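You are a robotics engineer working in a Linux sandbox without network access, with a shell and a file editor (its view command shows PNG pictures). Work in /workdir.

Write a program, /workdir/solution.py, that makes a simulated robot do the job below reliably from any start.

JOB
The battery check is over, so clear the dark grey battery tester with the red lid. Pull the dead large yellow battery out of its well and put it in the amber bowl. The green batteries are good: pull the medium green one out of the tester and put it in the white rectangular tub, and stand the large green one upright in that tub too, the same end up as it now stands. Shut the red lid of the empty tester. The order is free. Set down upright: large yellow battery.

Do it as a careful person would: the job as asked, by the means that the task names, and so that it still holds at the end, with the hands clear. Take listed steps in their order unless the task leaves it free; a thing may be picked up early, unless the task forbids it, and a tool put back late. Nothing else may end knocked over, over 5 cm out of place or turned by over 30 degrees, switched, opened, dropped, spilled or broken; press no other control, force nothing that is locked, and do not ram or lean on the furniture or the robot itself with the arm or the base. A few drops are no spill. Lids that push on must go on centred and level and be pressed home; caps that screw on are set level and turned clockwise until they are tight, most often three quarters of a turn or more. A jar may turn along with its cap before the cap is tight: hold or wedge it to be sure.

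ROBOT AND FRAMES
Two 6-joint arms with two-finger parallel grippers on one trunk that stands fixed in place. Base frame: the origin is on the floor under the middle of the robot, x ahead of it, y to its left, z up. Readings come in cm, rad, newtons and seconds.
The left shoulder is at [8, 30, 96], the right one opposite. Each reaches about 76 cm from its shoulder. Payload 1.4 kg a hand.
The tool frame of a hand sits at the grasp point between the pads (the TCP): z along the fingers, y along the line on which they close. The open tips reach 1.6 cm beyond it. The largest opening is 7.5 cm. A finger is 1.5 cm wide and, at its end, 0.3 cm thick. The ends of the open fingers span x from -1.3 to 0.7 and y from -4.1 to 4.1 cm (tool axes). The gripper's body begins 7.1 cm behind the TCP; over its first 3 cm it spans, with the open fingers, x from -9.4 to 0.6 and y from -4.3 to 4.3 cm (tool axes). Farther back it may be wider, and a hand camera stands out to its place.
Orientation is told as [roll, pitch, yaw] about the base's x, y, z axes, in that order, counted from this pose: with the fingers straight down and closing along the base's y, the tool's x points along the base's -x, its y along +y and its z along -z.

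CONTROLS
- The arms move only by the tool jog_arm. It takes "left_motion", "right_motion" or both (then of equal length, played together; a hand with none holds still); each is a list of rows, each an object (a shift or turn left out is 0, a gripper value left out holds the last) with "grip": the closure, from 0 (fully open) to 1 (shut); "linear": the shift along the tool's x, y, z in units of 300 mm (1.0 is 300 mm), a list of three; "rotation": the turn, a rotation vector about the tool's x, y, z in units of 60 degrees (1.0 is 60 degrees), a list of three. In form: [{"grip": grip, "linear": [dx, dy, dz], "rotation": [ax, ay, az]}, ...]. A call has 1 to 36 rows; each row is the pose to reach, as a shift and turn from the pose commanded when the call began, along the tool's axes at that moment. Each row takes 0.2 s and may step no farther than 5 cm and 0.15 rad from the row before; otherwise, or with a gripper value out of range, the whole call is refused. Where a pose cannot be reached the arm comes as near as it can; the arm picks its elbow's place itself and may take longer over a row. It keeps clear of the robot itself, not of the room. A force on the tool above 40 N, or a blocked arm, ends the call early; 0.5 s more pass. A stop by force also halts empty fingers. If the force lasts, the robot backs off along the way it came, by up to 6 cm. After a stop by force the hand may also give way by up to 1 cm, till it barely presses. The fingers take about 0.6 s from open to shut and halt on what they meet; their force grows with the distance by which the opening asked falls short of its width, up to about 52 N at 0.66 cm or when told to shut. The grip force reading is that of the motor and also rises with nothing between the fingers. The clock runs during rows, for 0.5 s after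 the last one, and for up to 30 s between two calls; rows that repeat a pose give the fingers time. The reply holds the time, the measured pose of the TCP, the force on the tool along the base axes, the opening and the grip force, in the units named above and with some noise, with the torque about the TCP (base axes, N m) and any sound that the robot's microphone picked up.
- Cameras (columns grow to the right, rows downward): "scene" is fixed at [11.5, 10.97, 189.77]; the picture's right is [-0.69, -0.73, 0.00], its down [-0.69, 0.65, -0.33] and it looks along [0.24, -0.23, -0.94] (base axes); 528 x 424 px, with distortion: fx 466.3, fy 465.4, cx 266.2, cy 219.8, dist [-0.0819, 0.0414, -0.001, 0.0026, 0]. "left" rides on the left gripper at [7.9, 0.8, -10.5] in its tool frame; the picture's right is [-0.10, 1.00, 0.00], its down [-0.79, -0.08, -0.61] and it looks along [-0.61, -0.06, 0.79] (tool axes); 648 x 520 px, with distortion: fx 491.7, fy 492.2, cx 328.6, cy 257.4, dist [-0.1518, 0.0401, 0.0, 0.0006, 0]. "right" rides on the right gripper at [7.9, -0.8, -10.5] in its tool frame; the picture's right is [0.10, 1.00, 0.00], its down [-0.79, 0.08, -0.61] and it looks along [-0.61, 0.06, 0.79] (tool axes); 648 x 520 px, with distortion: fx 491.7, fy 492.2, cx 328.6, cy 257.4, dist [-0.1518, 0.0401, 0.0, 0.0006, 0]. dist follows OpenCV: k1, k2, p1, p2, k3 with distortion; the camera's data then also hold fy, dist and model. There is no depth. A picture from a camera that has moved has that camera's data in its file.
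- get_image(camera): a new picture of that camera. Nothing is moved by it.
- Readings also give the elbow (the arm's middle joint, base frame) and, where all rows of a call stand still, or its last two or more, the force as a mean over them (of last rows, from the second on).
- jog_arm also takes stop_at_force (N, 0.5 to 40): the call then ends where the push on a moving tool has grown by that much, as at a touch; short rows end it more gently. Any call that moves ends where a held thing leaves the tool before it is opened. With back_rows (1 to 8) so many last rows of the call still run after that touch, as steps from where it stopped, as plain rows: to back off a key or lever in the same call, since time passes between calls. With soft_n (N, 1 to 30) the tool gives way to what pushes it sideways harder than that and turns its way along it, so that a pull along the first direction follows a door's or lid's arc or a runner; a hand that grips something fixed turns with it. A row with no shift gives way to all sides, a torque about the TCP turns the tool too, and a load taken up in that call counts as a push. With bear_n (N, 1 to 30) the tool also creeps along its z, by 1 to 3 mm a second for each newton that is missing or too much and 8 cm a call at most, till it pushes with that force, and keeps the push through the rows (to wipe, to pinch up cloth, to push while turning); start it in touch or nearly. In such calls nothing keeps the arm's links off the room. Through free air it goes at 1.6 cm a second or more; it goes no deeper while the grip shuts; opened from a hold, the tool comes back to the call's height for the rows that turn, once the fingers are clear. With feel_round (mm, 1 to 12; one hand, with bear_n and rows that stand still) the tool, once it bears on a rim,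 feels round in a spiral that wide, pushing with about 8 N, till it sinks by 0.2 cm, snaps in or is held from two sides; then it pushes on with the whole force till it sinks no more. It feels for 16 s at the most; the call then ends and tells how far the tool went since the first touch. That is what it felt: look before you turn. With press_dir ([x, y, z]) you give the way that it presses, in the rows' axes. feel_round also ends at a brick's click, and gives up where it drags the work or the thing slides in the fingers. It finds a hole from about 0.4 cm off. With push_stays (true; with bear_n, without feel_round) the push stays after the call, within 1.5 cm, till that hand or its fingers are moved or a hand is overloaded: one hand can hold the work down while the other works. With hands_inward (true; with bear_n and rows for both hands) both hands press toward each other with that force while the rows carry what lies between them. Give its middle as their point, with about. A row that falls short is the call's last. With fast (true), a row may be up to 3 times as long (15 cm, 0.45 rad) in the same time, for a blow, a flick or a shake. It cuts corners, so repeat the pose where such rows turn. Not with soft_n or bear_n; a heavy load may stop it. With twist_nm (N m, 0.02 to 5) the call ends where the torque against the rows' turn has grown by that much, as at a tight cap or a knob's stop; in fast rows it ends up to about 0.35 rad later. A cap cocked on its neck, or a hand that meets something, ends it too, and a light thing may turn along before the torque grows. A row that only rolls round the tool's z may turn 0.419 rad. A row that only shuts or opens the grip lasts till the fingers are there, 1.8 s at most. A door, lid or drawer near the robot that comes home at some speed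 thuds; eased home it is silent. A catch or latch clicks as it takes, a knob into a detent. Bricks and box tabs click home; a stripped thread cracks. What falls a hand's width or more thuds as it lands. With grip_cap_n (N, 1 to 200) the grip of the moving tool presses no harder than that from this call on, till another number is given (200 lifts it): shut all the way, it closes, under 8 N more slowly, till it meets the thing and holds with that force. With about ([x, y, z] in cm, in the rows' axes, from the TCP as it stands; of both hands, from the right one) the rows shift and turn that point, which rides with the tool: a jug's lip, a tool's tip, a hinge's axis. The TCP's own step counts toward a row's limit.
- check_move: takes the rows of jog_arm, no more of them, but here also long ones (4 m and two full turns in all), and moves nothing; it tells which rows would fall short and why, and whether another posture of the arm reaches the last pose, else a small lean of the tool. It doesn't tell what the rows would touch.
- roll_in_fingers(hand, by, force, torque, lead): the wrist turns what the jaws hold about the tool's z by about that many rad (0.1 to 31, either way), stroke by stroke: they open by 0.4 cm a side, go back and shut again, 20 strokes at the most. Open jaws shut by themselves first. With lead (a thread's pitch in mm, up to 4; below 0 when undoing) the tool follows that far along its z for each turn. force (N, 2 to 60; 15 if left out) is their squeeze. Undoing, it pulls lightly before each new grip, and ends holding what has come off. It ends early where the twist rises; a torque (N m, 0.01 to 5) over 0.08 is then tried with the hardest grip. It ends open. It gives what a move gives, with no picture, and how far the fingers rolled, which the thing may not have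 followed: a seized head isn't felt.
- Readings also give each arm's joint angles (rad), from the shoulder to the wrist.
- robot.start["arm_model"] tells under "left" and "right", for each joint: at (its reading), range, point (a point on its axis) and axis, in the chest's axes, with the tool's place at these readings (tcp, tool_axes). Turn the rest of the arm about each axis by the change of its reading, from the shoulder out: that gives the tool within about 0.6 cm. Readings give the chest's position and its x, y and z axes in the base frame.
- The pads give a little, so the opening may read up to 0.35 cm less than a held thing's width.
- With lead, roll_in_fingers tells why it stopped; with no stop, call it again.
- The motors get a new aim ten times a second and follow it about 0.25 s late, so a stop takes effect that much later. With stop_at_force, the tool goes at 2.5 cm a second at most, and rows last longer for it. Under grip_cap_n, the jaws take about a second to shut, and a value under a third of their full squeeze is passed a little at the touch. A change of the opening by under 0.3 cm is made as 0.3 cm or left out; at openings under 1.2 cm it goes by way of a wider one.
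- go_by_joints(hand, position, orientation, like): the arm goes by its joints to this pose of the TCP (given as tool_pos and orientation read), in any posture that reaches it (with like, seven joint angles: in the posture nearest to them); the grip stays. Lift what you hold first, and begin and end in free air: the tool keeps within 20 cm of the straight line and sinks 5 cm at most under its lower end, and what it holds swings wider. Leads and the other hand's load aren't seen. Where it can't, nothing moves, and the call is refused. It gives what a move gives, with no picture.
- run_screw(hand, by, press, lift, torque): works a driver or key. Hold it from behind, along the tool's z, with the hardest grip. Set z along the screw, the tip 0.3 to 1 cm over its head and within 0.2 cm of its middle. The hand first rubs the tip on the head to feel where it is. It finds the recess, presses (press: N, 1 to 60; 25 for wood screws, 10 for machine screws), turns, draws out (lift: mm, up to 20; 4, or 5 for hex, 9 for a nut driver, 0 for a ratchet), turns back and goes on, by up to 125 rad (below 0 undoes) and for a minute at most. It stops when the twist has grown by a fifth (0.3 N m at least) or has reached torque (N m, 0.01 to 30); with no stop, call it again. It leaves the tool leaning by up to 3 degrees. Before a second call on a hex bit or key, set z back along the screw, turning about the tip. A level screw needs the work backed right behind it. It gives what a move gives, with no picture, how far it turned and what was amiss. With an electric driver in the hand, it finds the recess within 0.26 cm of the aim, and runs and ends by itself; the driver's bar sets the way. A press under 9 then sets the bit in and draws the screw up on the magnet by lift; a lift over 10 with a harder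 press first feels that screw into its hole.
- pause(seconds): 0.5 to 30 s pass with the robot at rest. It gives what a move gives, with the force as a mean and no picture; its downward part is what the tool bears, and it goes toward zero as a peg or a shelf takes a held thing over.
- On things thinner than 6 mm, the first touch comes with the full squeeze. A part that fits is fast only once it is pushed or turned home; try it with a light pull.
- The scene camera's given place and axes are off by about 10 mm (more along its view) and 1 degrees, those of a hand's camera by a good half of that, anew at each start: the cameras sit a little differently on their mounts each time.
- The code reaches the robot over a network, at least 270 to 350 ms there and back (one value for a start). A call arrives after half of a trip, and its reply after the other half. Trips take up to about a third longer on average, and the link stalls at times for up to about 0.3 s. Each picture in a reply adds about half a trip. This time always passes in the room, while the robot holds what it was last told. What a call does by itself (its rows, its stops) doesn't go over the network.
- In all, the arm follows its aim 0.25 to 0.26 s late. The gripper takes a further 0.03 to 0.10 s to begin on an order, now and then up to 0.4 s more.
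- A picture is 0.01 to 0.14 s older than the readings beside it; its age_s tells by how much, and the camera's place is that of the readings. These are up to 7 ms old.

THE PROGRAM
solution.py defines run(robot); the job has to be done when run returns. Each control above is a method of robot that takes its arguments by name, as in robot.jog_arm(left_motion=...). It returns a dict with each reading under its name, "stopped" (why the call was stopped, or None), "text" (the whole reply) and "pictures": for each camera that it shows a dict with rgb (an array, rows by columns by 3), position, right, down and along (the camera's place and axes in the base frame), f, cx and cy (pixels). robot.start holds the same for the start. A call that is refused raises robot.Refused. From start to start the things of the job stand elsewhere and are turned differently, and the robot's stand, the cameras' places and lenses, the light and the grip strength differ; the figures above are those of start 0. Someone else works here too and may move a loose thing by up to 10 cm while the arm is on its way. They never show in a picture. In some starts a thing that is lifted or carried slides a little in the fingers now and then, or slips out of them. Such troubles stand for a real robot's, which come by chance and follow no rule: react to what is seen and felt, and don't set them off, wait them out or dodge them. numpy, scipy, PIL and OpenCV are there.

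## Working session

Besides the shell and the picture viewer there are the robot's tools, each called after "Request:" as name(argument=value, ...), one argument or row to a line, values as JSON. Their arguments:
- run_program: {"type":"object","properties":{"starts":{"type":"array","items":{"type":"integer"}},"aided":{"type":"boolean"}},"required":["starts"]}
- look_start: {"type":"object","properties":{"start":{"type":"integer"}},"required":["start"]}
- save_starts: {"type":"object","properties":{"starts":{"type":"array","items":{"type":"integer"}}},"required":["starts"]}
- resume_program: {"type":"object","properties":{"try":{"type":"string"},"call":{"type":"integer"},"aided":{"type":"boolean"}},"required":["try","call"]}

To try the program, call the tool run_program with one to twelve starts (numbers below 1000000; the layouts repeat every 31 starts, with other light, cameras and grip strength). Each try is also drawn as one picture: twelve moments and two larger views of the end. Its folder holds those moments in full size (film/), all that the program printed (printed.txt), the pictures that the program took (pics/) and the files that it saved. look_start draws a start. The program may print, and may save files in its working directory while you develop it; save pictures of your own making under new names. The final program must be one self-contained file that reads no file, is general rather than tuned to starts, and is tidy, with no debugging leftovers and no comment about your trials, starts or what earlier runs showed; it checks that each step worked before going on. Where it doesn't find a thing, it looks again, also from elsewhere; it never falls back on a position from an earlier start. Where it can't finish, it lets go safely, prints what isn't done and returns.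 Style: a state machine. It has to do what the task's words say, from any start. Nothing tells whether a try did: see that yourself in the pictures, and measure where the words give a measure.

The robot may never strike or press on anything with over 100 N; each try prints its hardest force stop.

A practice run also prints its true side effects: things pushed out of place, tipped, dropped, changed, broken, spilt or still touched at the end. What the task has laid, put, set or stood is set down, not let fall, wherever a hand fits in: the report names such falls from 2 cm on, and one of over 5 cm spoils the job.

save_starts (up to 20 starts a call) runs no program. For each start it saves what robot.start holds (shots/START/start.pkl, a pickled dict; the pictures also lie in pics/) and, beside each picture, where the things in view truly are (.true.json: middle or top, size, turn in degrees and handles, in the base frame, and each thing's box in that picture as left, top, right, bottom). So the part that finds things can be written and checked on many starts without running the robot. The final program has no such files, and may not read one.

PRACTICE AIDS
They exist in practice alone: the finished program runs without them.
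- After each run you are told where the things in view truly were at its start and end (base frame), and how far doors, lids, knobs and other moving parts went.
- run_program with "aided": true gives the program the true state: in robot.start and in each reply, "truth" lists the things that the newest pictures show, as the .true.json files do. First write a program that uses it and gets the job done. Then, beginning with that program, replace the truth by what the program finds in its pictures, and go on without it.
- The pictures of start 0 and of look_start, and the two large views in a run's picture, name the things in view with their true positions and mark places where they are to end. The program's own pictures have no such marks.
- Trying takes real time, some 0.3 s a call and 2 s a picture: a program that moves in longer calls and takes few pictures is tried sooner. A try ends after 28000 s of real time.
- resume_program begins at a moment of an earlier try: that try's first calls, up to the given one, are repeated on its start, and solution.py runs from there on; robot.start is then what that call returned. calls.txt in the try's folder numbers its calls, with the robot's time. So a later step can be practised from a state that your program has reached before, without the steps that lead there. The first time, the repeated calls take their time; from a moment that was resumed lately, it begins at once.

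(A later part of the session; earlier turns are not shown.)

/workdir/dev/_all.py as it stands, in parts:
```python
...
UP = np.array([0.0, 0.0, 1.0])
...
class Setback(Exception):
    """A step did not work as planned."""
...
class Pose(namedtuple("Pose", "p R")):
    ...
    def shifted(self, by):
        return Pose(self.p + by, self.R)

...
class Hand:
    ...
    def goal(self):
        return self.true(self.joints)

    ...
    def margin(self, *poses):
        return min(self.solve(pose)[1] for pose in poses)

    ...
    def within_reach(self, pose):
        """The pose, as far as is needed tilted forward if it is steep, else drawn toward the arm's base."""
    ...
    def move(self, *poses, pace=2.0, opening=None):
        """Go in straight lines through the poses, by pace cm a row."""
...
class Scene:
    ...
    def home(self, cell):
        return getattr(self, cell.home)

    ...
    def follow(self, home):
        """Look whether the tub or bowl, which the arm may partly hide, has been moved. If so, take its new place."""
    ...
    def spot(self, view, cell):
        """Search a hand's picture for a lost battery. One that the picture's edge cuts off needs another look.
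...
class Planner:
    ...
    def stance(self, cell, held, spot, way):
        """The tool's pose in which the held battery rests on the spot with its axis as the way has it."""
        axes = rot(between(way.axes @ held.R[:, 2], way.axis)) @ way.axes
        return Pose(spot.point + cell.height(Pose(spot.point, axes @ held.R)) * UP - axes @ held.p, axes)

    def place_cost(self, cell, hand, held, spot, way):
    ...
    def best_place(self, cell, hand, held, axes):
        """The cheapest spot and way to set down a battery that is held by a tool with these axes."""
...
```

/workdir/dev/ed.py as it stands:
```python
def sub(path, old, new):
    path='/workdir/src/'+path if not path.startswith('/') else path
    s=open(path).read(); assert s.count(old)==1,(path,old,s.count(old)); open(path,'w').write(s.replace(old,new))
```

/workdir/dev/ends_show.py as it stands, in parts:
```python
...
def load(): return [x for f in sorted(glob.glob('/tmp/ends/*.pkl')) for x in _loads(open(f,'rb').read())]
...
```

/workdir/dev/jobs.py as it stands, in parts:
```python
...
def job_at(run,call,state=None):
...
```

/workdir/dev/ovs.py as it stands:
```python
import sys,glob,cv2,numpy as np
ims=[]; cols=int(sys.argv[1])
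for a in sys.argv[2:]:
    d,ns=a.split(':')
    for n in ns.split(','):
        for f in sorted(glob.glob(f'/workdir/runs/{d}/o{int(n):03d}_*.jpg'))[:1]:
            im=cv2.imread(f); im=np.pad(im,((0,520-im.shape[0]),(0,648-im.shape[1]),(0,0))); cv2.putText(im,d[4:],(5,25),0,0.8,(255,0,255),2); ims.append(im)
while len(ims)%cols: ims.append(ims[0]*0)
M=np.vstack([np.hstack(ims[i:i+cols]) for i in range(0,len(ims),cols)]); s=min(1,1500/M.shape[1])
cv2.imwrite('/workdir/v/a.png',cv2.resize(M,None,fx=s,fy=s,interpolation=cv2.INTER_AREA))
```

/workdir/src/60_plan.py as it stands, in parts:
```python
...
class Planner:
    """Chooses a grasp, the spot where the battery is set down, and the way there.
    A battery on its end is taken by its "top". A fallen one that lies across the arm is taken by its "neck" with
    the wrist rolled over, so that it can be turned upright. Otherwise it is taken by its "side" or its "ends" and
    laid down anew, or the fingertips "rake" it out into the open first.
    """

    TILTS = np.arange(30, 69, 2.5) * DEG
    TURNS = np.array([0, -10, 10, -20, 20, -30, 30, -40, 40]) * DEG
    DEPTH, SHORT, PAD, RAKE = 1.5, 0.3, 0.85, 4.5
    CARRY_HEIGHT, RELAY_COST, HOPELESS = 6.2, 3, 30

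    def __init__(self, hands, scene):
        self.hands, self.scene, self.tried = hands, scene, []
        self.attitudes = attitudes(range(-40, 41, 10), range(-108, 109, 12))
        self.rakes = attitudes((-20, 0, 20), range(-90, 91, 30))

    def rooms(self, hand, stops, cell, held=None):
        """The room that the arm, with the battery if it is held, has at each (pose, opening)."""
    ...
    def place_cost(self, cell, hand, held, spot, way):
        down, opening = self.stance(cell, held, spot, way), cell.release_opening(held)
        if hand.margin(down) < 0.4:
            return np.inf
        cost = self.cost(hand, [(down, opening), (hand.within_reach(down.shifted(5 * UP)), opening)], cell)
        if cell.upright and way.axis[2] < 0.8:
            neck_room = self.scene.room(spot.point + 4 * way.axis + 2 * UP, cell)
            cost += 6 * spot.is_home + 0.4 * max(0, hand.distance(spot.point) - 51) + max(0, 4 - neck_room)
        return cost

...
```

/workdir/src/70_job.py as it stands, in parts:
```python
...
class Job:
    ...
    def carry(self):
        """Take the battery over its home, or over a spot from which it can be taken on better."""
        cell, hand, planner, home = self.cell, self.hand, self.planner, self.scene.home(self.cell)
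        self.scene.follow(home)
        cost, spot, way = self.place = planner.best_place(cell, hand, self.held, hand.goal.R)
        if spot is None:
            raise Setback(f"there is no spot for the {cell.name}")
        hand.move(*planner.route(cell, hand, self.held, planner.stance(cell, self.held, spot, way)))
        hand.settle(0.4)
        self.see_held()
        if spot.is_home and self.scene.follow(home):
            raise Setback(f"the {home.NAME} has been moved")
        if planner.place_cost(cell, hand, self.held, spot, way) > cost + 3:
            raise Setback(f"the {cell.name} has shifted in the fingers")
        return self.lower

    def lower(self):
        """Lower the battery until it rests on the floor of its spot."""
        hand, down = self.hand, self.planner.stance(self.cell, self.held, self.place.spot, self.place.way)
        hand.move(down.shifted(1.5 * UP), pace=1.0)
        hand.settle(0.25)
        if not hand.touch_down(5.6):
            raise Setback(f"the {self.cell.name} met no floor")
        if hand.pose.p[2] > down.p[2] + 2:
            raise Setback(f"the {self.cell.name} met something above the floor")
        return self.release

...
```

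```bash
cd /workdir && cat dev/lg.sh dev/sum.sh; dev/lg.sh 052_start43 0 400 | cut -c1-220 | head -150
```

```text
#!/bin/sh
# lg.sh RUN FROM TO : states, pictures and setbacks between two calls
awk -v a=$2 -v b=$3 '/^\[/{n=substr($1,2)+0} n>=a&&n<=b' /workdir/runs/$1/log.txt | grep -v "find_\|^== \(recover\|survey\|calibrate\|choose\)\|pic scene *$" | if [ -z "$4" ]; then grep -v "^     fit\|^\[[0-9]*\] [lr] t=.*gf=[0-9.]* *$"; else cat; fi | sed 's/np.float64//; s/ battery//g; s/array//g; s/the commanded pose.*//' | cut -c1-210
#!/bin/sh
# short trace of runs: sum.sh 018
for d in /workdir/runs/$1_start*; do echo "--- $(basename $d) $(grep -c '^\[' $d/log.txt) calls $(grep -o ' t=[0-9]*' $d/log.txt | tail -1) lid $(grep lid_angle $d/log.txt | awk '{printf "%s ",$2}') presses $(sed -n '/== press_lid/,/== check_lid/p' $d/log.txt | grep -c '^\[') clicks $(grep -c click $d/log.txt)"; awk '/^\[/{n=$1} /^!!/{print n, substr($0,12,110)} /^== (examine|hang|search)/{print n,$0}' $d/log.txt | head -${2:-14}; done
[9] pic left 
[11] pic left 
[15] pic right 
[17] pic right 
     end_evidence 0.83
     plan ('large green', ('right', 'top', 1.6))
== aim large green top o5.8 right t 58 tilt 58 yaw 43 slope 0 skew 0 at [54.57 15.21 94.5 ] up [0. 0. 1.]
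[21] pic right 
     end_evidence 0.95
== reach large green 
[25] pic right 
     end_evidence 0.87
== close large green 
== lift large green 
[31] pic right 
== carry large green 
     route [([ 52.57,  13.82, 102.32]), ([ 57.59,  -1.04, 102.31]), ([ 62.61, -15.89, 102.29]), ([ 62.61, -15.89, 102.29])]
[33] r t=67 n=19 read=[ 56.78   1.94 103.7 ] F=[-0.9  0.3  0.5] w=0.0 gf=40.1 stopped in row 10 (right hand): the held thing left the tool; 
!! SETBACK carry the right arm stopped: stopped in row 10 (right hand): the held thing left the tool; 
== search large green 
     patches [([52.18,  0.69])]
[41] pic left 
     end_evidence 0.9
     plan ('large green', ('left', 'neck', 6.0))
== aim large green neck o5.0 left t 55 tilt 38 yaw 21 slope 15 skew 4 at [51.89  0.22 93.04] up [-0.71 -0.71  0.01]
[44] pic left 
     end_evidence 1.03
== reach large green 
[47] pic left 
     end_evidence 0.91
== close large green 
== lift large green 
[54] pic left 
== carry large green 
     route [([ 50.03,  -0.49, 100.02]), ([ 53.14,  -3.5 , 102.57]), ([ 56.26,  -6.5 , 102.68]), ([ 56.26,  -6.5 , 102.68])]
[59] pic left 
== lower large green place [59.25 -8.65 91.8 ] axis [-0.  0.  1.] c1.6 True held [ 1.06 -0.03  2.09] [-0.76 -0.   -0.64]
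!! SETBACK lower a pose is beyond the left arm
== lift large green 
[65] pic left 
== carry large green 
     route [([ 55.45,  -5.91, 105.34]), ([ 54.94,  -5.52, 105.33]), ([ 54.43,  -5.13, 105.32]), ([ 55.24,  -5.72, 102.82])]
[70] pic left 
!! SETBACK carry the large green has shifted in the fingers
== lift large green 
[75] pic left 
== carry large green 
     route [([ 54.43,  -5.12, 105.33]), ([ 54.44,  -5.12, 105.32]), ([ 54.44,  -5.12, 105.32]), ([ 55.25,  -5.71, 102.82])]
[78] pic left 
!! SETBACK carry the large green has shifted in the fingers
== lift large green 
[83] pic left 
== carry large green 
     route [([ 53.63,  -4.53, 105.33]), ([ 54.03,  -4.82, 105.33]), ([ 54.43,  -5.11, 105.33]), ([ 55.24,  -5.7 , 102.83])]
[87] pic left 
!! SETBACK carry the large green has shifted in the fingers
== lift large green 
[95] pic left 
== carry large green 
     route [([ 53.62,  -4.52, 105.32]), ([ 54.04,  -4.83, 105.32]), ([ 54.46,  -5.15, 105.32]), ([ 55.27,  -5.73, 102.82])]
[98] pic left 
!! SETBACK carry the large green has shifted in the fingers
== lift large green 
[103] pic left 
== carry large green 
     route [([ 53.66,  -4.56, 105.31]), ([ 53.74,  -4.23, 105.31]), ([ 53.83,  -3.91, 105.3 ]), ([ 55.46,  -5.06, 102.8 ])]
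[106] pic left 
== lower large green place [58.59 -7.31 91.8 ] axis [-0.  0.  1.] c2.6 True held [ 1.08 -0.02  2.04] [-0.76 -0.   -0.65]
== release large green 
== verify large green 
[120] pic left 
     end_evidence -0.02
     plan ('large yellow', ('left', 'top', 0.2))
     plan ('medium green', ('left', 'top', 6.3))
== aim large yellow top o4.0 left t 58 tilt 58 yaw -11 slope 0 skew 0 at [68.7  17.71 95.65] up [0. 0. 1.]
[123] pic left 
== reach large yellow 
[130] pic left 
== close large yellow 
== lift large yellow 
[139] pic left 
== carry large yellow 
     route [([ 64.1 ,  19.27, 102.07]), ([ 63.09,  27.63, 101.98]), ([ 62.08,  35.99, 101.87]), ([ 62.08,  35.99, 101.87])]
[143] pic left 
== lower large yellow place [61.75 36.   92.1 ] axis [0. 0. 1.] c0.0 True held [1.08 0.04 0.81] [-0.83  0.   -0.56]
== release large yellow 
== verify large yellow 
[157] pic left 
     end_evidence 0.98
     plan ('medium green', ('left', 'top', 5.3))
== aim medium green top o3.3 left t 55 tilt 55 yaw -14 slope 0 skew 0 at [68.25 14.23 96.28] up [0. 0. 1.]
[160] pic left 
== reach medium green 
[166] pic left 
[171] pic left 
== close medium green 
== lift medium green 
[181] pic left 
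== carry medium green 
     route [([ 67.85,  14.19, 101.31]), ([ 60.49,   8.54, 101.29]), ([ 53.12,   2.9 , 101.27]), ([ 53.12,   2.9 , 101.27])]
[187] pic left 
== lower medium green place [53.14  2.92 91.4 ] axis [ 0. -0.  1.] c4.3 False held [ 0.88 -0.    0.8 ] [-0.8  -0.01 -0.6 ]
== release medium green 
== verify medium green 
[202] pic left 
     end_evidence 0.93
     plan ('medium green', ('right', 'top', 0.7))
== aim medium green top o5.1 right t 45 tilt 45 yaw 24 slope 0 skew 0 at [53.69  1.96 93.43] up [0. 0. 1.]
[206] pic right 
     end_evidence 0.81
== reach medium green 
[213] pic right 
     end_evidence 0.82
[219] pic right 
     end_evidence 0.86
== close medium green 
== lift medium green 
[225] pic right 
== carry medium green 
     route [([ 52.79,   2.28, 101.44]), ([ 52.1 ,  -9.31, 101.41]), ([ 62.36, -15.98, 101.38]), ([ 62.36, -15.98, 101.38])]
[228] pic right 
== lower medium green place [ 62.75 -15.85  91.8 ] axis [-0. -0.  1.] c0.2 True held [0.65 0.01 1.17] [-0.74  0.02 -0.68]
== release medium green 
== verify medium green 
[240] pic right 
     end_evidence 0.77
== check_lid  
[243] pic left 
     lid_angle 100
== pull_lid  
== press_lid  
[256] pic left 
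== check_lid  
[264] pic left 
     lid_angle 4
== press_lid  
[270] pic left 
[275] l t=449 n=9 read=[ 64.18  15.53 100.9 ] F=[11.3 -3.1  4. ] w=0.0 gf=39.4  ['heard: click']
== check_lid  
[279] pic left 
     lid_angle 0
== inspect  
[283] pic right 
     end_evidence 0.81
[286] pic left 
     end_evidence 0.96
[289] pic right 
     end_evidence 0.66
== finish  
```

View /workdir/runs/052_start43/film.png

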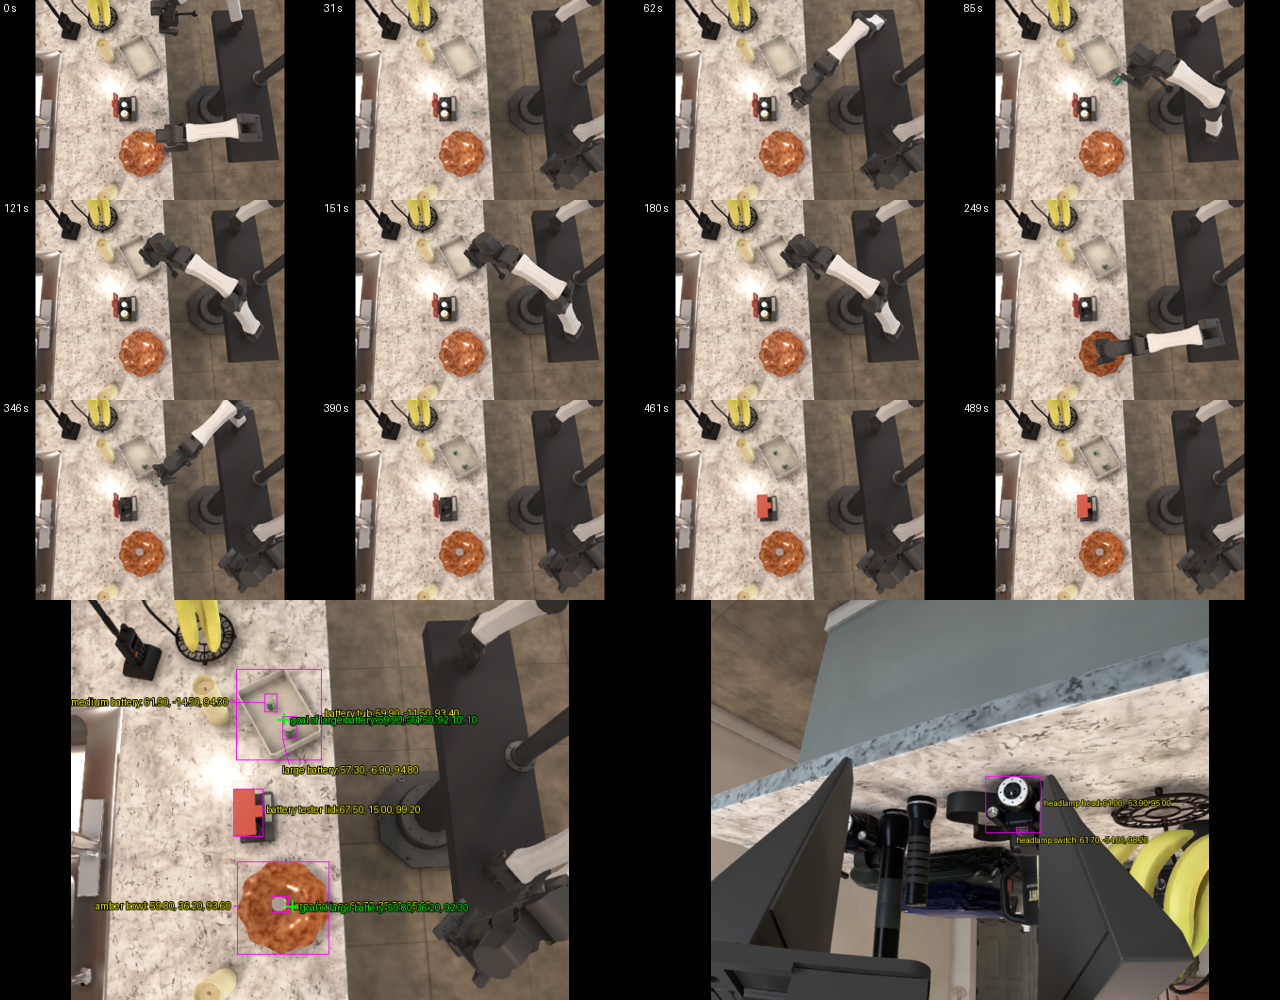

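```bash
cd /workdir && cat dev/jobs.py; cat dev/spy.py | head -120
```

```text
exec(open('/workdir/dev/lib.py').read())
import io
def job_at(run,call,state=None):
    S,L=pickle.load(open(f'/workdir/runs/{run}/log.pkl','rb')); robot=Fake(S)
    n,name,b=[x for x in pickle.load(open(f'/workdir/runs/{run}/snap.pkl','rb')) if x[0]<=call and state in(None,x[1])][-1]
    u=pickle.Unpickler(io.BytesIO(b)); u.persistent_load=lambda k: robot if k=='ROBOT' else None if k=='BIG' else globals()[k]
    job=u.load(); tried=job.planner; job.planner=Planner(job.hands,job.scene)
    for h in job.hands:
        if h.reply is None: h.reply=S
    pics=[e[2] for e in L[:n] if e[0]=='get_image' and e[1]['camera']=='scene']
    job.scene.counter=View(pics[0]['pictures']['scene'])
    return job,n,L


# ======== dev harness
import pickle, os, traceback
np.set_printoptions(precision=2, suppress=True, linewidth=200)
_LOG=[]; _N=[0]
def note(*a): print(*a, file=open('log.txt','a'))
class Spy:
    def __init__(s,r): s.r=r; s.start=r.start; s.Refused=r.Refused; s.truth=r.start.get('truth'); s.clock=0; s.seen=set()
    def __getattr__(s,name):
        def call(**kw):
            rep=getattr(s.r,name)(**kw); _LOG.append((name,{k:v for k,v in kw.items() if 'motion' not in k},rep))
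            if rep.get('truth'): s.truth=rep['truth']
            if name=='get_image':
                T=[f"{t['name'].split()[0 if t['name'].endswith('y') else -1]}{t['centre']}"+(f"t{t['tilt']}" if t.get('tilt') else '')+(f"a{t['now']}" if 'now' in t else '') for t in rep.get('truth') or [] if 'batter' in t['name'] or 'bowl' in t['name']]
                T=[t for t in T if t not in s.seen]; s.seen|=set(T)
                note(f"[{len(_LOG)}] pic {kw['camera']}",' '.join(sorted(T)))
            else:
                n='left' if 'left_motion' in kw else 'right'; s.clock=rep['clock']
                extra=[l for l in rep['text'].split('\n') if not l.startswith(('left_','right_','chest','clock')) and 'joints allow' not in l and l.strip()]
                note(f"[{len(_LOG)}] {n[0]} t={rep['clock']:.0f} n={len(kw.get(n+'_motion',[]))} read={np.array(rep[n+'_tool_pos'])} F={np.array(rep[n+'_ft_force'])} w={rep[n+'_width']} gf={rep[n+'_finger_force']}",rep['stopped'] or '',extra or '')
            return rep
        return call
def _overlay(view,items,txt=''):
    im=(255*(view.picture['rgb']/255.)**0.7).astype(np.uint8)
    for model,pose in items:
        for u in trace(view,model,pose)[1]:
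            if np.abs(u).max()<3000: cv2.circle(im,tuple((u*16).astype(int)),16,(0,255,255),-1,cv2.LINE_AA,4)
    if isinstance(view,HandView): im=np.ascontiguousarray(im[::-1,::-1])
    cv2.putText(im,txt,(5,im.shape[0]-10),0,0.8,(255,0,255),2)
    _N[0]+=1; cv2.imwrite(f'o{len(_LOG):03d}_{_N[0]:03d}.jpg',im[...,::-1])
_fit=fit; _Q=[0]
def _show(view,model,P,f):
    _overlay(view,[(model,P)],f'{len(_LOG)} f={f:.2f}'); note(f"     fit {P.p} up={P.R[:,2]} f={f:.2f}",f"tool {view.tool.inner(P.p)}" if hasattr(view,'tool') and norm(view.tool.p-P.p)<4 else '')
def fit(sights,*a,**k):
    P,f=_fit(sights,*a,**k)
    if not _Q[0]: _show(*sights[0],P,f)
    return P,f
_sc=sight_cell
def sight_cell(view,cell,*a,**k):
    _Q[0]=1; P,f=_sc(view,cell,*a,**k); _Q[0]=0; _show(view,cell.model,P,f)
    if hasattr(view,'tool'): _SIGHTS.append(_dumps(dict(n=len(_LOG),camera=view.camera,tool=view.tool,width=view.width,side=view.hand.side,screens=view.screens,cell=cell.name,args=a,pose=P,found=f)))
    return P,f
def _scored(name):
    f=globals()[name]
    def g(view,*a):
        _Q[0]=1; sc,P=f(view,*a); _Q[0]=0; note(f"     {name} {sc:.2f}",P and P.p[:2],P and round(bearing(P.R[:,0])/DEG)); return sc,P
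    globals()[name]=g
for _n in ('find_tub','find_bowl','find_tester'): _scored(_n)
def _noted(cls,name,fmt):
    f=getattr(cls,name) if cls else globals()[name]
    def g(*a,**k):
        r=f(*a,**k); note('    ',name,fmt(r,*a)); return r
    setattr(cls,name,g) if cls else globals().__setitem__(name,g)
_noted(None,'lid_angle',lambda r,*a:round(r/DEG)); _noted(None,'end_evidence',lambda r,*a:round(float(r),2))
_noted(Planner,'route',lambda r,*a:[x.p for x in r]); _noted(Scene,'patches',lambda r,*a:[x[:2] for x in r])
_noted(Planner,'plan',lambda r,s,c,h:(c.name,r and (r.hand.side,r.kind,round(float(r.cost),1))))
import io
_SNAP=[]; _SIGHTS=[]
class _P(pickle.Pickler):
    def persistent_id(s,o):
        if isinstance(o,Spy): return 'ROBOT'
        if isinstance(o,type) and globals().get(o.__name__) is o and o.__name__ not in('Rotation',): return o.__name__
        if isinstance(o,np.ndarray) and o.size>100000 and o.dtype!=np.uint8 and s.lean: return 'BIG'
        if isinstance(o,dict) and 'arm_model' in o and s.lean: return 'BIG'
def _dumps(o,lean=True):
    b=io.BytesIO(); p=_P(b); p.lean=lean; p.dump(o); return b.getvalue()
_OLD=[False]
class _Old(tuple):
    def __new__(c,*a): return tuple.__new__(c,a)
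def _loads(b,robot=None):
    u=pickle.Unpickler(io.BytesIO(b)); u.persistent_load=lambda k: robot if k=='ROBOT' else None if k=='BIG' else _Old if k in('Place','Grasp','Spot','Way') and _OLD[0] else globals()[k]
    return u.load()
def _snap(job):
    c=job.scene.counter; job.scene.counter=None; a=job.planner; job.planner=a.tried
    b=_dumps(job); job.scene.counter=c; job.planner=a; return b
def restore(run_dir,call,robot,state=None):
    """the job as it was at the last state boundary at or before that call"""
    n,name,b=[x for x in pickle.load(open(f'/workdir/runs/{run_dir}/snap.pkl','rb')) if x[0]<=call and state in(None,x[1])][-1]
    _OLD[0]=run_dir<'035'; job=_loads(b,robot); S,L=pickle.load(open(f'/workdir/runs/{run_dir}/log.pkl','rb'))
    job.planner=Planner(job.hands,job.scene)
    for c in job.cells: c.__dict__.setdefault('times_taken',1); c.core=np.linspace(-UP,UP,5)*(c.length/2-c.radius)
    if _OLD[0]:
        job.grasp=Grasp(0,job.hand,None,'top',5); job.place=None; job.tries.clear(); job.__dict__.setdefault('inspected',[])
        for c in job.cells: c.__dict__.setdefault('sure_of_ends',np.inf if c.pose is not None else 0); c.__dict__.setdefault('set_down',job.scene.home(c).depth(c.pose.p)>0 if c.pose is not None else False)
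    for h in job.hands:
        if 'left_tool_pos' in robot.start: h.reply=robot.start
        elif h.reply is None: h.reply=S
        if n!=call or (robot.start.get('stopped') and h is job.hand): h.resync()
    pics=[e[2] for e in L[:n] if e[0]=='get_image' and e[1]['camera']=='scene']
    if pics: job.scene.counter=View(pics[0]['pictures']['scene'])
    return job,name
def _wrap(name):
    f=getattr(Job,name)
    def g(self):
        _SNAP.append((len(_LOG),name,_snap(self)))
        x=''
        if name=='aim':
            A=self.grasp.axes; x=f"{self.grasp.kind} o{self.grasp.opening:.1f} {self.hand.side} t {standing_tilt(self.cell.pose.R[:,2]@A)/DEG:.0f} tilt {np.arccos(-A[2,2])/DEG:.0f} yaw {bearing(A[:,2])/DEG:.0f} slope {np.arcsin(A[2,1])/DEG:.0f} skew {np.arcsin(abs(self.cell.pose.R[:,2]@A[:,1]))/DEG:.0f} at {self.cell.pose.p} up {self.cell.pose.R[:,2]}"
        if name=='lower': x=f"place {self.place.spot.point} axis {self.place.way.axis} c{self.place.cost:.1f} {self.place.spot.is_home} held {self.held.p} {self.held.R[:,2]}"
        note(f"== {name}",self.cell.name if self.cell else '',x)
        try: return f(self)
        except Setback as e: note('!! SETBACK',name,e); raise
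        except Exception as e: note('!! CRASH',name,traceback.format_exc()); raise
    g.__name__=name; setattr(Job,name,g)
import inspect,re
_src=open('/workdir/src/70_job.py').read().split('# ---- states',1)[1]
for _n in re.findall(r'    def (\w+)\(self\):',_src):
    if _n!='let_go': _wrap(_n)
_run=run
def run(robot):
    try: _run(Spy(robot))
    finally: _save(robot)
def _save(robot):
    pickle.dump((robot.start,_LOG),open('log.pkl','wb')); pickle.dump(_SNAP,open('snap.pkl','wb')); pickle.dump(_SIGHTS,open('sights.pkl','wb'))
```

```bash
cd /workdir && dev/lg.sh 052_start42 0 400 | cut -c1-200 | grep -v "pic \|end_evid" | head -60; ls runs/052_start42 | head -30
```

```text
     plan ('large green', ('right', 'top', 0.5))
== aim large green top o5.8 right t 40 tilt 40 yaw 22 slope 0 skew 0 at [ 51.23 -12.16  94.54] up [0. 0. 1.]
== reach large green 
== close large green 
== lift large green 
== carry large green 
     route [([ 50.45, -12.82, 102.13]), ([ 48.26, -21.12, 102.12]), ([ 46.07, -29.41, 102.11]), ([ 46.07, -29.41, 102.11])]
== lower large green place [ 46.51 -29.38  91.8 ] axis [0. 0. 1.] c0.4 True held [ 0.63 -0.02  1.38] [-0.65  0.01 -0.76]
== release large green 
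== verify large green 
     plan ('large yellow', ('left', 'top', 0.7))
     plan ('medium green', ('right', 'top', 0.5))
== aim medium green top o3.3 right t 45 tilt 45 yaw 13 slope 0 skew 0 at [52.56 -0.27 96.2 ] up [0. 0. 1.]
== reach medium green 
== close medium green 
== lift medium green 
== carry medium green 
     route [([ 52.27,  -1.19, 101.22]), ([ 46.37, -16.34, 101.17]), ([ 40.47, -31.49, 101.11]), ([ 40.47, -31.49, 101.11])]
== lower medium green place [ 40.87 -31.43  91.8 ] axis [ 0. -0.  1.] c0.1 True held [0.44 0.02 1.06] [-0.76  0.03 -0.65]
== release medium green 
== verify medium green 
     plan ('large yellow', ('right', 'top', 0.7))
== aim large yellow top o4.0 right t 60 tilt 60 yaw 15 slope 0 skew 0 at [52.55  3.06 95.8 ] up [0. 0. 1.]
== reach large yellow 
== close large yellow 
== lift large yellow 
== carry large yellow 
     route [([ 48.3 ,   1.75, 101.89]), ([ 47.01,  11.35, 101.88]), ([ 45.73,  20.96, 101.88]), ([ 45.73,  20.96, 101.88])]
== lower large yellow place [46.   21.25 92.1 ] axis [0. 0. 1.] c0.0 True held [0.89 0.04 0.95] [-0.87  0.   -0.49]
== release large yellow 
== verify large yellow 
== check_lid  
     lid_angle 100
== pull_lid  
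== press_lid  
[144] r t=237 n=9 read=[ 49.97  -0.59 101.38] F=[-3.  -2.3  1.8] w=0.0 gf=38.9  ['heard: click']
== check_lid  
     lid_angle 1
== inspect  
== finish  
calls.txt
film
film.png
log.pkl
log.txt
o009_001.jpg
o009_002.jpg
o010_003.jpg
o010_004.jpg
o010_005.jpg
o010_006.jpg
o010_007.jpg
o010_008.jpg
o010_009.jpg
o010_010.jpg
o010_011.jpg
o010_012.jpg
o015_013.jpg
o015_014.jpg
o019_015.jpg
o026_016.jpg
o033_017.jpg
o036_018.jpg
o050_019.jpg
o053_020.jpg
o060_021.jpg
o066_022.jpg
o074_023.jpg
o077_024.jpg
o089_025.jpg
```

```bash
cd /workdir && dev/lg.sh 052_start42 30 52 all | cut -c1-200; python3 dev/ovs.py 3 052_start42:36,50,77,89,154,158
```

```text
[30] r t=59 n=7 read=[ 50.   -12.36  98.6 ] F=[-2.6 -1.2 -4. ] w=3.19 gf=49.6  
[31] r t=60 n=1 read=[ 50.28 -12.28  98.87] F=[ 4.2  1.5 -0.3] w=3.19 gf=49.4  
[32] r t=61 n=1 read=[ 50.31 -12.25  99.03] F=[ 1.5  0.8 -1.9] w=3.19 gf=50.0  
[33] pic right 
     fit [ 50.76 -12.74  97.29] up=[0.01 0.01 1.  ] f=0.82 tool [0.61 0.   1.4 ]
== carry large green 
     route [([ 50.45, -12.82, 102.13]), ([ 48.26, -21.12, 102.12]), ([ 46.07, -29.41, 102.11]), ([ 46.07, -29.41, 102.11])]
[35] r t=66 n=13 read=[ 46.46 -28.91 102.46] F=[4.4 0.4 0.4] w=3.19 gf=50.0  
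[36] pic right 
     fit [ 46.48 -29.49 100.74] up=[-0.  0.  1.] f=0.79 tool [ 0.63 -0.02  1.38]
== lower large green place [ 46.51 -29.38  91.8 ] axis [0. 0. 1.] c0.4 True held [ 0.63 -0.02  1.38] [-0.65  0.01 -0.76]
[38] r t=70 n=5 read=[ 46.43 -28.87  98.43] F=[ 3.1 -0.8  0.2] w=3.19 gf=49.4  
[39] r t=71 n=1 read=[ 46.43 -28.9   98.38] F=[-1.9  0.  -0.5] w=3.19 gf=50.2  
[40] r t=72 n=1 read=[ 46.45 -28.82  97.87] F=[-3.9 -0.6 -3.3] w=3.19 gf=49.3  
[41] r t=73 n=3 read=[ 46.48 -28.8   97.2 ] F=[-0.5  0.7 -0.2] w=3.19 gf=50.1  
[42] r t=75 n=3 read=[ 46.59 -28.82  96.72] F=[-2.7  0.1  1.3] w=3.19 gf=49.5  
[43] r t=76 n=3 read=[ 47.2  -28.79  96.75] F=[-0.8  0.8  5.4] w=3.19 gf=49.8  
[44] r t=78 n=3 read=[ 47.7  -28.8   96.71] F=[-0.4 -0.2  6.8] w=3.19 gf=49.3  
== release large green 
[45] r t=79 n=1 read=[ 47.56 -28.74  96.79] F=[-2.2 -0.2 -0.9] w=3.19 gf=49.9  
[46] r t=80 n=3 read=[ 47.25 -28.78  96.56] F=[-2.1 -0.5 -0.9] w=5.08 gf=0.1  
== verify large green 
[47] r t=83 n=7 read=[ 45.57 -28.76 101.09] F=[ 2.1 -0.3 -2.2] w=5.08 gf=0.1  
[48] r t=85 n=5 read=[ 42.42 -28.76 106.93] F=[-0.5  0.9 -3.4] w=7.47 gf=0.1  
[49] r t=87 n=6 read=[ 37.63 -28.   107.34] F=[ 0.8 -0.4 -1.9] w=7.47 gf=0.0  
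[50] pic right 
     fit [ 48.41 -28.93  94.92] up=[0.02 0.02 1.  ] f=0.76 
     end_evidence 0.96
     plan ('large yellow', ('left', 'top', 0.7))
     plan ('medium green', ('right', 'top', 0.5))
== aim medium green top o3.3 right t 45 tilt 45 yaw 13 slope 0 skew 0 at [52.56 -0.27 96.2 ] up [0. 0. 1.]
[51] r t=91 n=13 read=[ 40.56  -3.   106.5 ] F=[-3.3 -4.3 -2.8] w=7.47 gf=0.0  
[52] r t=93 n=4 read=[ 42.93  -1.29 103.06] F=[-4.2 -2.  -0.3] w=7.47 gf=0.1  
```

```bash
cd /workdir && cat > /tmp/t.py <<'E'
exec(open('/workdir/dev/jobs.py').read())
for call,st in ((60,'lower'),(65,'carry'),(71,'recover'),(75,'carry'),(79,'recover'),(103,'carry')):
    job,n,L=job_at('052_start43',call,st)
    c,h,p=job.cell,job.hand,job.planner
    if st=='carry': pl=p.best_place(c,h,job.held,h.goal.R)
    else: pl=job.place
    d=p.stance(c,job.held,pl.spot,pl.way)
    print(n,st,round(pl.cost,2),pl.spot.point,job.held.p,job.held.R[:,2],[round(h.margin(d.shifted(k*UP)),2) for k in(0,1.5,3)],p.place_cost(c,h,job.held,pl.spot,pl.way))
E
python3 /tmp/t.py
```

```text
60 lower 1.6 [59.25 -8.65 91.8 ] [ 1.06 -0.03  2.09] [-0.76 -0.   -0.64] [np.float64(0.57), np.float64(-0.04), np.float64(-0.69)] 0.967423594845858
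65 carry 1.79 [59.25 -8.65 91.8 ] [ 1.06 -0.03  2.13] [-0.77 -0.   -0.64] [np.float64(0.89), np.float64(0.28), np.float64(-0.36)] 0.8052585195289979
71 recover 1.79 [59.25 -8.65 91.8 ] [ 1.08 -0.02  2.04] [-0.76 -0.   -0.65] [np.float64(0.2), np.float64(-0.4), np.float64(-1.05)] inf
75 carry 1.82 [59.25 -8.65 91.8 ] [ 1.06 -0.03  2.13] [-0.77 -0.   -0.64] [np.float64(0.82), np.float64(0.22), np.float64(-0.43)] 0.8383039929070719
79 recover 1.82 [59.25 -8.65 91.8 ] [ 1.07 -0.02  2.06] [-0.76 -0.   -0.65] [np.float64(0.35), np.float64(-0.26), np.float64(-0.9)] inf
103 carry 2.58 [58.59 -7.31 91.8 ] [ 1.08 -0.02  2.05] [-0.76  0.   -0.65] [np.float64(1.47), np.float64(0.84), np.float64(0.18)] 0.5172171811849964
```

```bash
cd /workdir && cat > /tmp/cmp.py <<'E'
exec(open('/workdir/dev/jobs.py').read())
import glob,os,sys
out={}
for d in sorted(glob.glob('/workdir/runs/04[59]_start*')+glob.glob('/workdir/runs/052_start*')):
    run=os.path.basename(d)
    snaps=pickle.load(open(d+'/snap.pkl','rb'))
    for n,name,b in snaps:
        if name!='carry': continue
        try:
            job,n,L=job_at(run,n,'carry')
            for c in job.cells: c.__dict__.setdefault('times_taken',1); c.core=np.linspace(-UP,UP,5)*(c.length/2-c.radius)
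            c,h,p=job.cell,job.hand,job.planner
            pl=p.best_place(c,h,job.held,h.goal.R)
            dn=p.stance(c,job.held,pl.spot,pl.way)
            print(run,n,c.name[:8],round(pl.cost,1),np.round(pl.spot.point[:2]),pl.spot.is_home,round(h.margin(dn.shifted(1.5*UP)),1))
        except Exception as e: print(run,n,'ERR',e)
E
python3 /tmp/cmp.py > /tmp/a.txt; python3 - <<'E'
import sys; sys.path.insert(0,'/workdir/dev')
from ed import sub
sub('60_plan.py','''        if hand.margin(down) < 0.4:
            return np.inf
        cost = self.cost(hand, [(down, opening), (hand.within_reach(down.shifted(5 * UP)), opening)], cell)
''','''        margin = hand.margin(down, down.shifted(self.HOVER * UP))
        if margin < 0.1:
            return np.inf
        cost = self.cost(hand, [(down, opening), (hand.within_reach(down.shifted(5 * UP)), opening)], cell)
        cost += 2 * max(0, 1 - margin)
''')
sub('60_plan.py','''    CARRY_HEIGHT, RELAY_COST, HOPELESS = 6.2, 3, 30''','''    CARRY_HEIGHT, HOVER, RELAY_COST, HOPELESS = 6.2, 1.5, 3, 30''')
sub('70_job.py','''hand.move(down.shifted(1.5 * UP), pace=1.0)''','''hand.move(down.shifted(Planner.HOVER * UP), pace=1.0)''')
E
head -20 dev/lib.py; ./mk.sh; python3 /tmp/cmp.py > /tmp/b.txt; wc -l /tmp/a.txt; diff /tmp/a.txt /tmp/b.txt; awk '$NF<2' /tmp/b.txt
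```

```text
import glob,pickle,sys,os,json,time
src=''.join(open(f).read() for f in sorted(glob.glob('/workdir/src/[0-8]*.py')))
exec(compile(src,'/workdir/dev/_all.py','exec')); open('/workdir/dev/_all.py','w').write(src)
np.set_printoptions(precision=2,suppress=True,linewidth=200)
class Fake:
    class Refused(Exception): pass
    def __init__(s,st): s.start=pickle.load(open(f'/workdir/shots/{st%31}/start.pkl','rb')) if isinstance(st,int) else st
def mosaic(ims,cols,out='/workdir/v/a.png',scale=1):
    ims=list(ims); h=max(i.shape[0] for i in ims); w=max(i.shape[1] for i in ims)
    ims=[np.pad(i,((0,h-i.shape[0]),(0,w-i.shape[1]),(0,0))) for i in ims]
    while len(ims)%cols: ims.append(ims[0]*0)
    M=np.vstack([np.hstack(ims[i:i+cols]) for i in range(0,len(ims),cols)])
    if scale!=1: M=cv2.resize(M,None,fx=scale,fy=scale,interpolation=cv2.INTER_AREA if scale<1 else cv2.INTER_CUBIC)
    cv2.imwrite(out,M[...,::-1])
def overlay(view,items,txt='',gamma=0.7):
    im=(255*(view.picture['rgb']/255.)**gamma).astype(np.uint8)
    for model,pose in items:
        for u in trace(view,model,pose)[1]:
            if np.abs(u).max()<3000: cv2.circle(im,tuple((u*16).astype(int)),16,(0,255,255),-1,cv2.LINE_AA,4)
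    if isinstance(view,HandView): im=np.ascontiguousarray(im[::-1,::-1])
2117 solution.py
73 /tmp/a.txt
12,13c12,13
< 045_start2 34 large gr 2.0 [ 54. -14.] True -0.0
< 045_start2 42 large gr 3.0 [ 52. -13.] True 0.9
---
> 045_start2 34 large gr 2.7 [ 52. -13.] True 1.3
> 045_start2 42 large gr 3.1 [ 52. -13.] True 0.9
44c44
< 049_start39 112 medium g 2.5 [59. -9.] True 0.9
---
> 049_start39 112 medium g 2.8 [59. -9.] True 0.9
56,60c56,60
< 052_start43 65 large gr 1.8 [59. -9.] True 0.3
< 052_start43 75 large gr 1.8 [59. -9.] True 0.2
< 052_start43 83 large gr 1.8 [59. -9.] True 0.2
< 052_start43 95 large gr 1.9 [59. -9.] True 0.1
< 052_start43 103 large gr 2.6 [59. -7.] True 0.8
---
> 052_start43 65 large gr 2.5 [59. -7.] True 1.5
> 052_start43 75 large gr 2.5 [59. -7.] True 1.4
> 052_start43 83 large gr 2.5 [59. -7.] True 1.4
> 052_start43 95 large gr 2.6 [59. -7.] True 1.3
> 052_start43 103 large gr 2.9 [59. -7.] True 0.8
66c66
< 052_start44 112 large ye 2.8 [57. 17.] True 0.2
---
> 052_start44 112 large ye 4.5 [57. 17.] True 0.2
045_start2 34 large gr 2.7 [ 52. -13.] True 1.3
045_start2 42 large gr 3.1 [ 52. -13.] True 0.9
049_start32 129 medium g 2.0 [ 56. -11.] True 1.3
049_start37 103 medium g 0.8 [ 50. -14.] True 1.5
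049_start39 112 medium g 2.8 [59. -9.] True 0.9
052_start43 54 large gr 1.6 [59. -9.] True 1.0
052_start43 65 large gr 2.5 [59. -7.] True 1.5
052_start43 75 large gr 2.5 [59. -7.] True 1.4
052_start43 83 large gr 2.5 [59. -7.] True 1.4
052_start43 95 large gr 2.6 [59. -7.] True 1.3
052_start43 103 large gr 2.9 [59. -7.] True 0.8
052_start44 112 large ye 4.5 [57. 17.] True 0.2
```

```bash
cd /workdir && python3 - <<'E'
import sys; sys.path.insert(0,'/workdir/dev')
from ed import sub
sub('70_job.py','''        """Take the battery over its home, or over a spot from which it can be taken on better."""
''','''        """Take the battery over its home, or over a spot from which it can be taken on better.

        The spot is chosen anew if the home has been moved or the battery has shifted in the fingers meanwhile.
        """
''')
sub('70_job.py','''        if spot.is_home and self.scene.follow(home):
            raise Setback(f"the {home.NAME} has been moved")
        if planner.place_cost(cell, hand, self.held, spot, way) > cost + 3:
            raise Setback(f"the {cell.name} has shifted in the fingers")
        return self.lower
''','''        moved = spot.is_home and self.scene.follow(home)
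        if not moved and planner.place_cost(cell, hand, self.held, spot, way) < cost + 3:
            return self.lower
        self.tries[cell] += 1
        if self.tries[cell] > self.CELL_TRIES:
            raise Setback(f"the {cell.name} could not be brought over a good spot")
        return self.carry
''')
E
./mk.sh
```

```text
2122 solution.py
```

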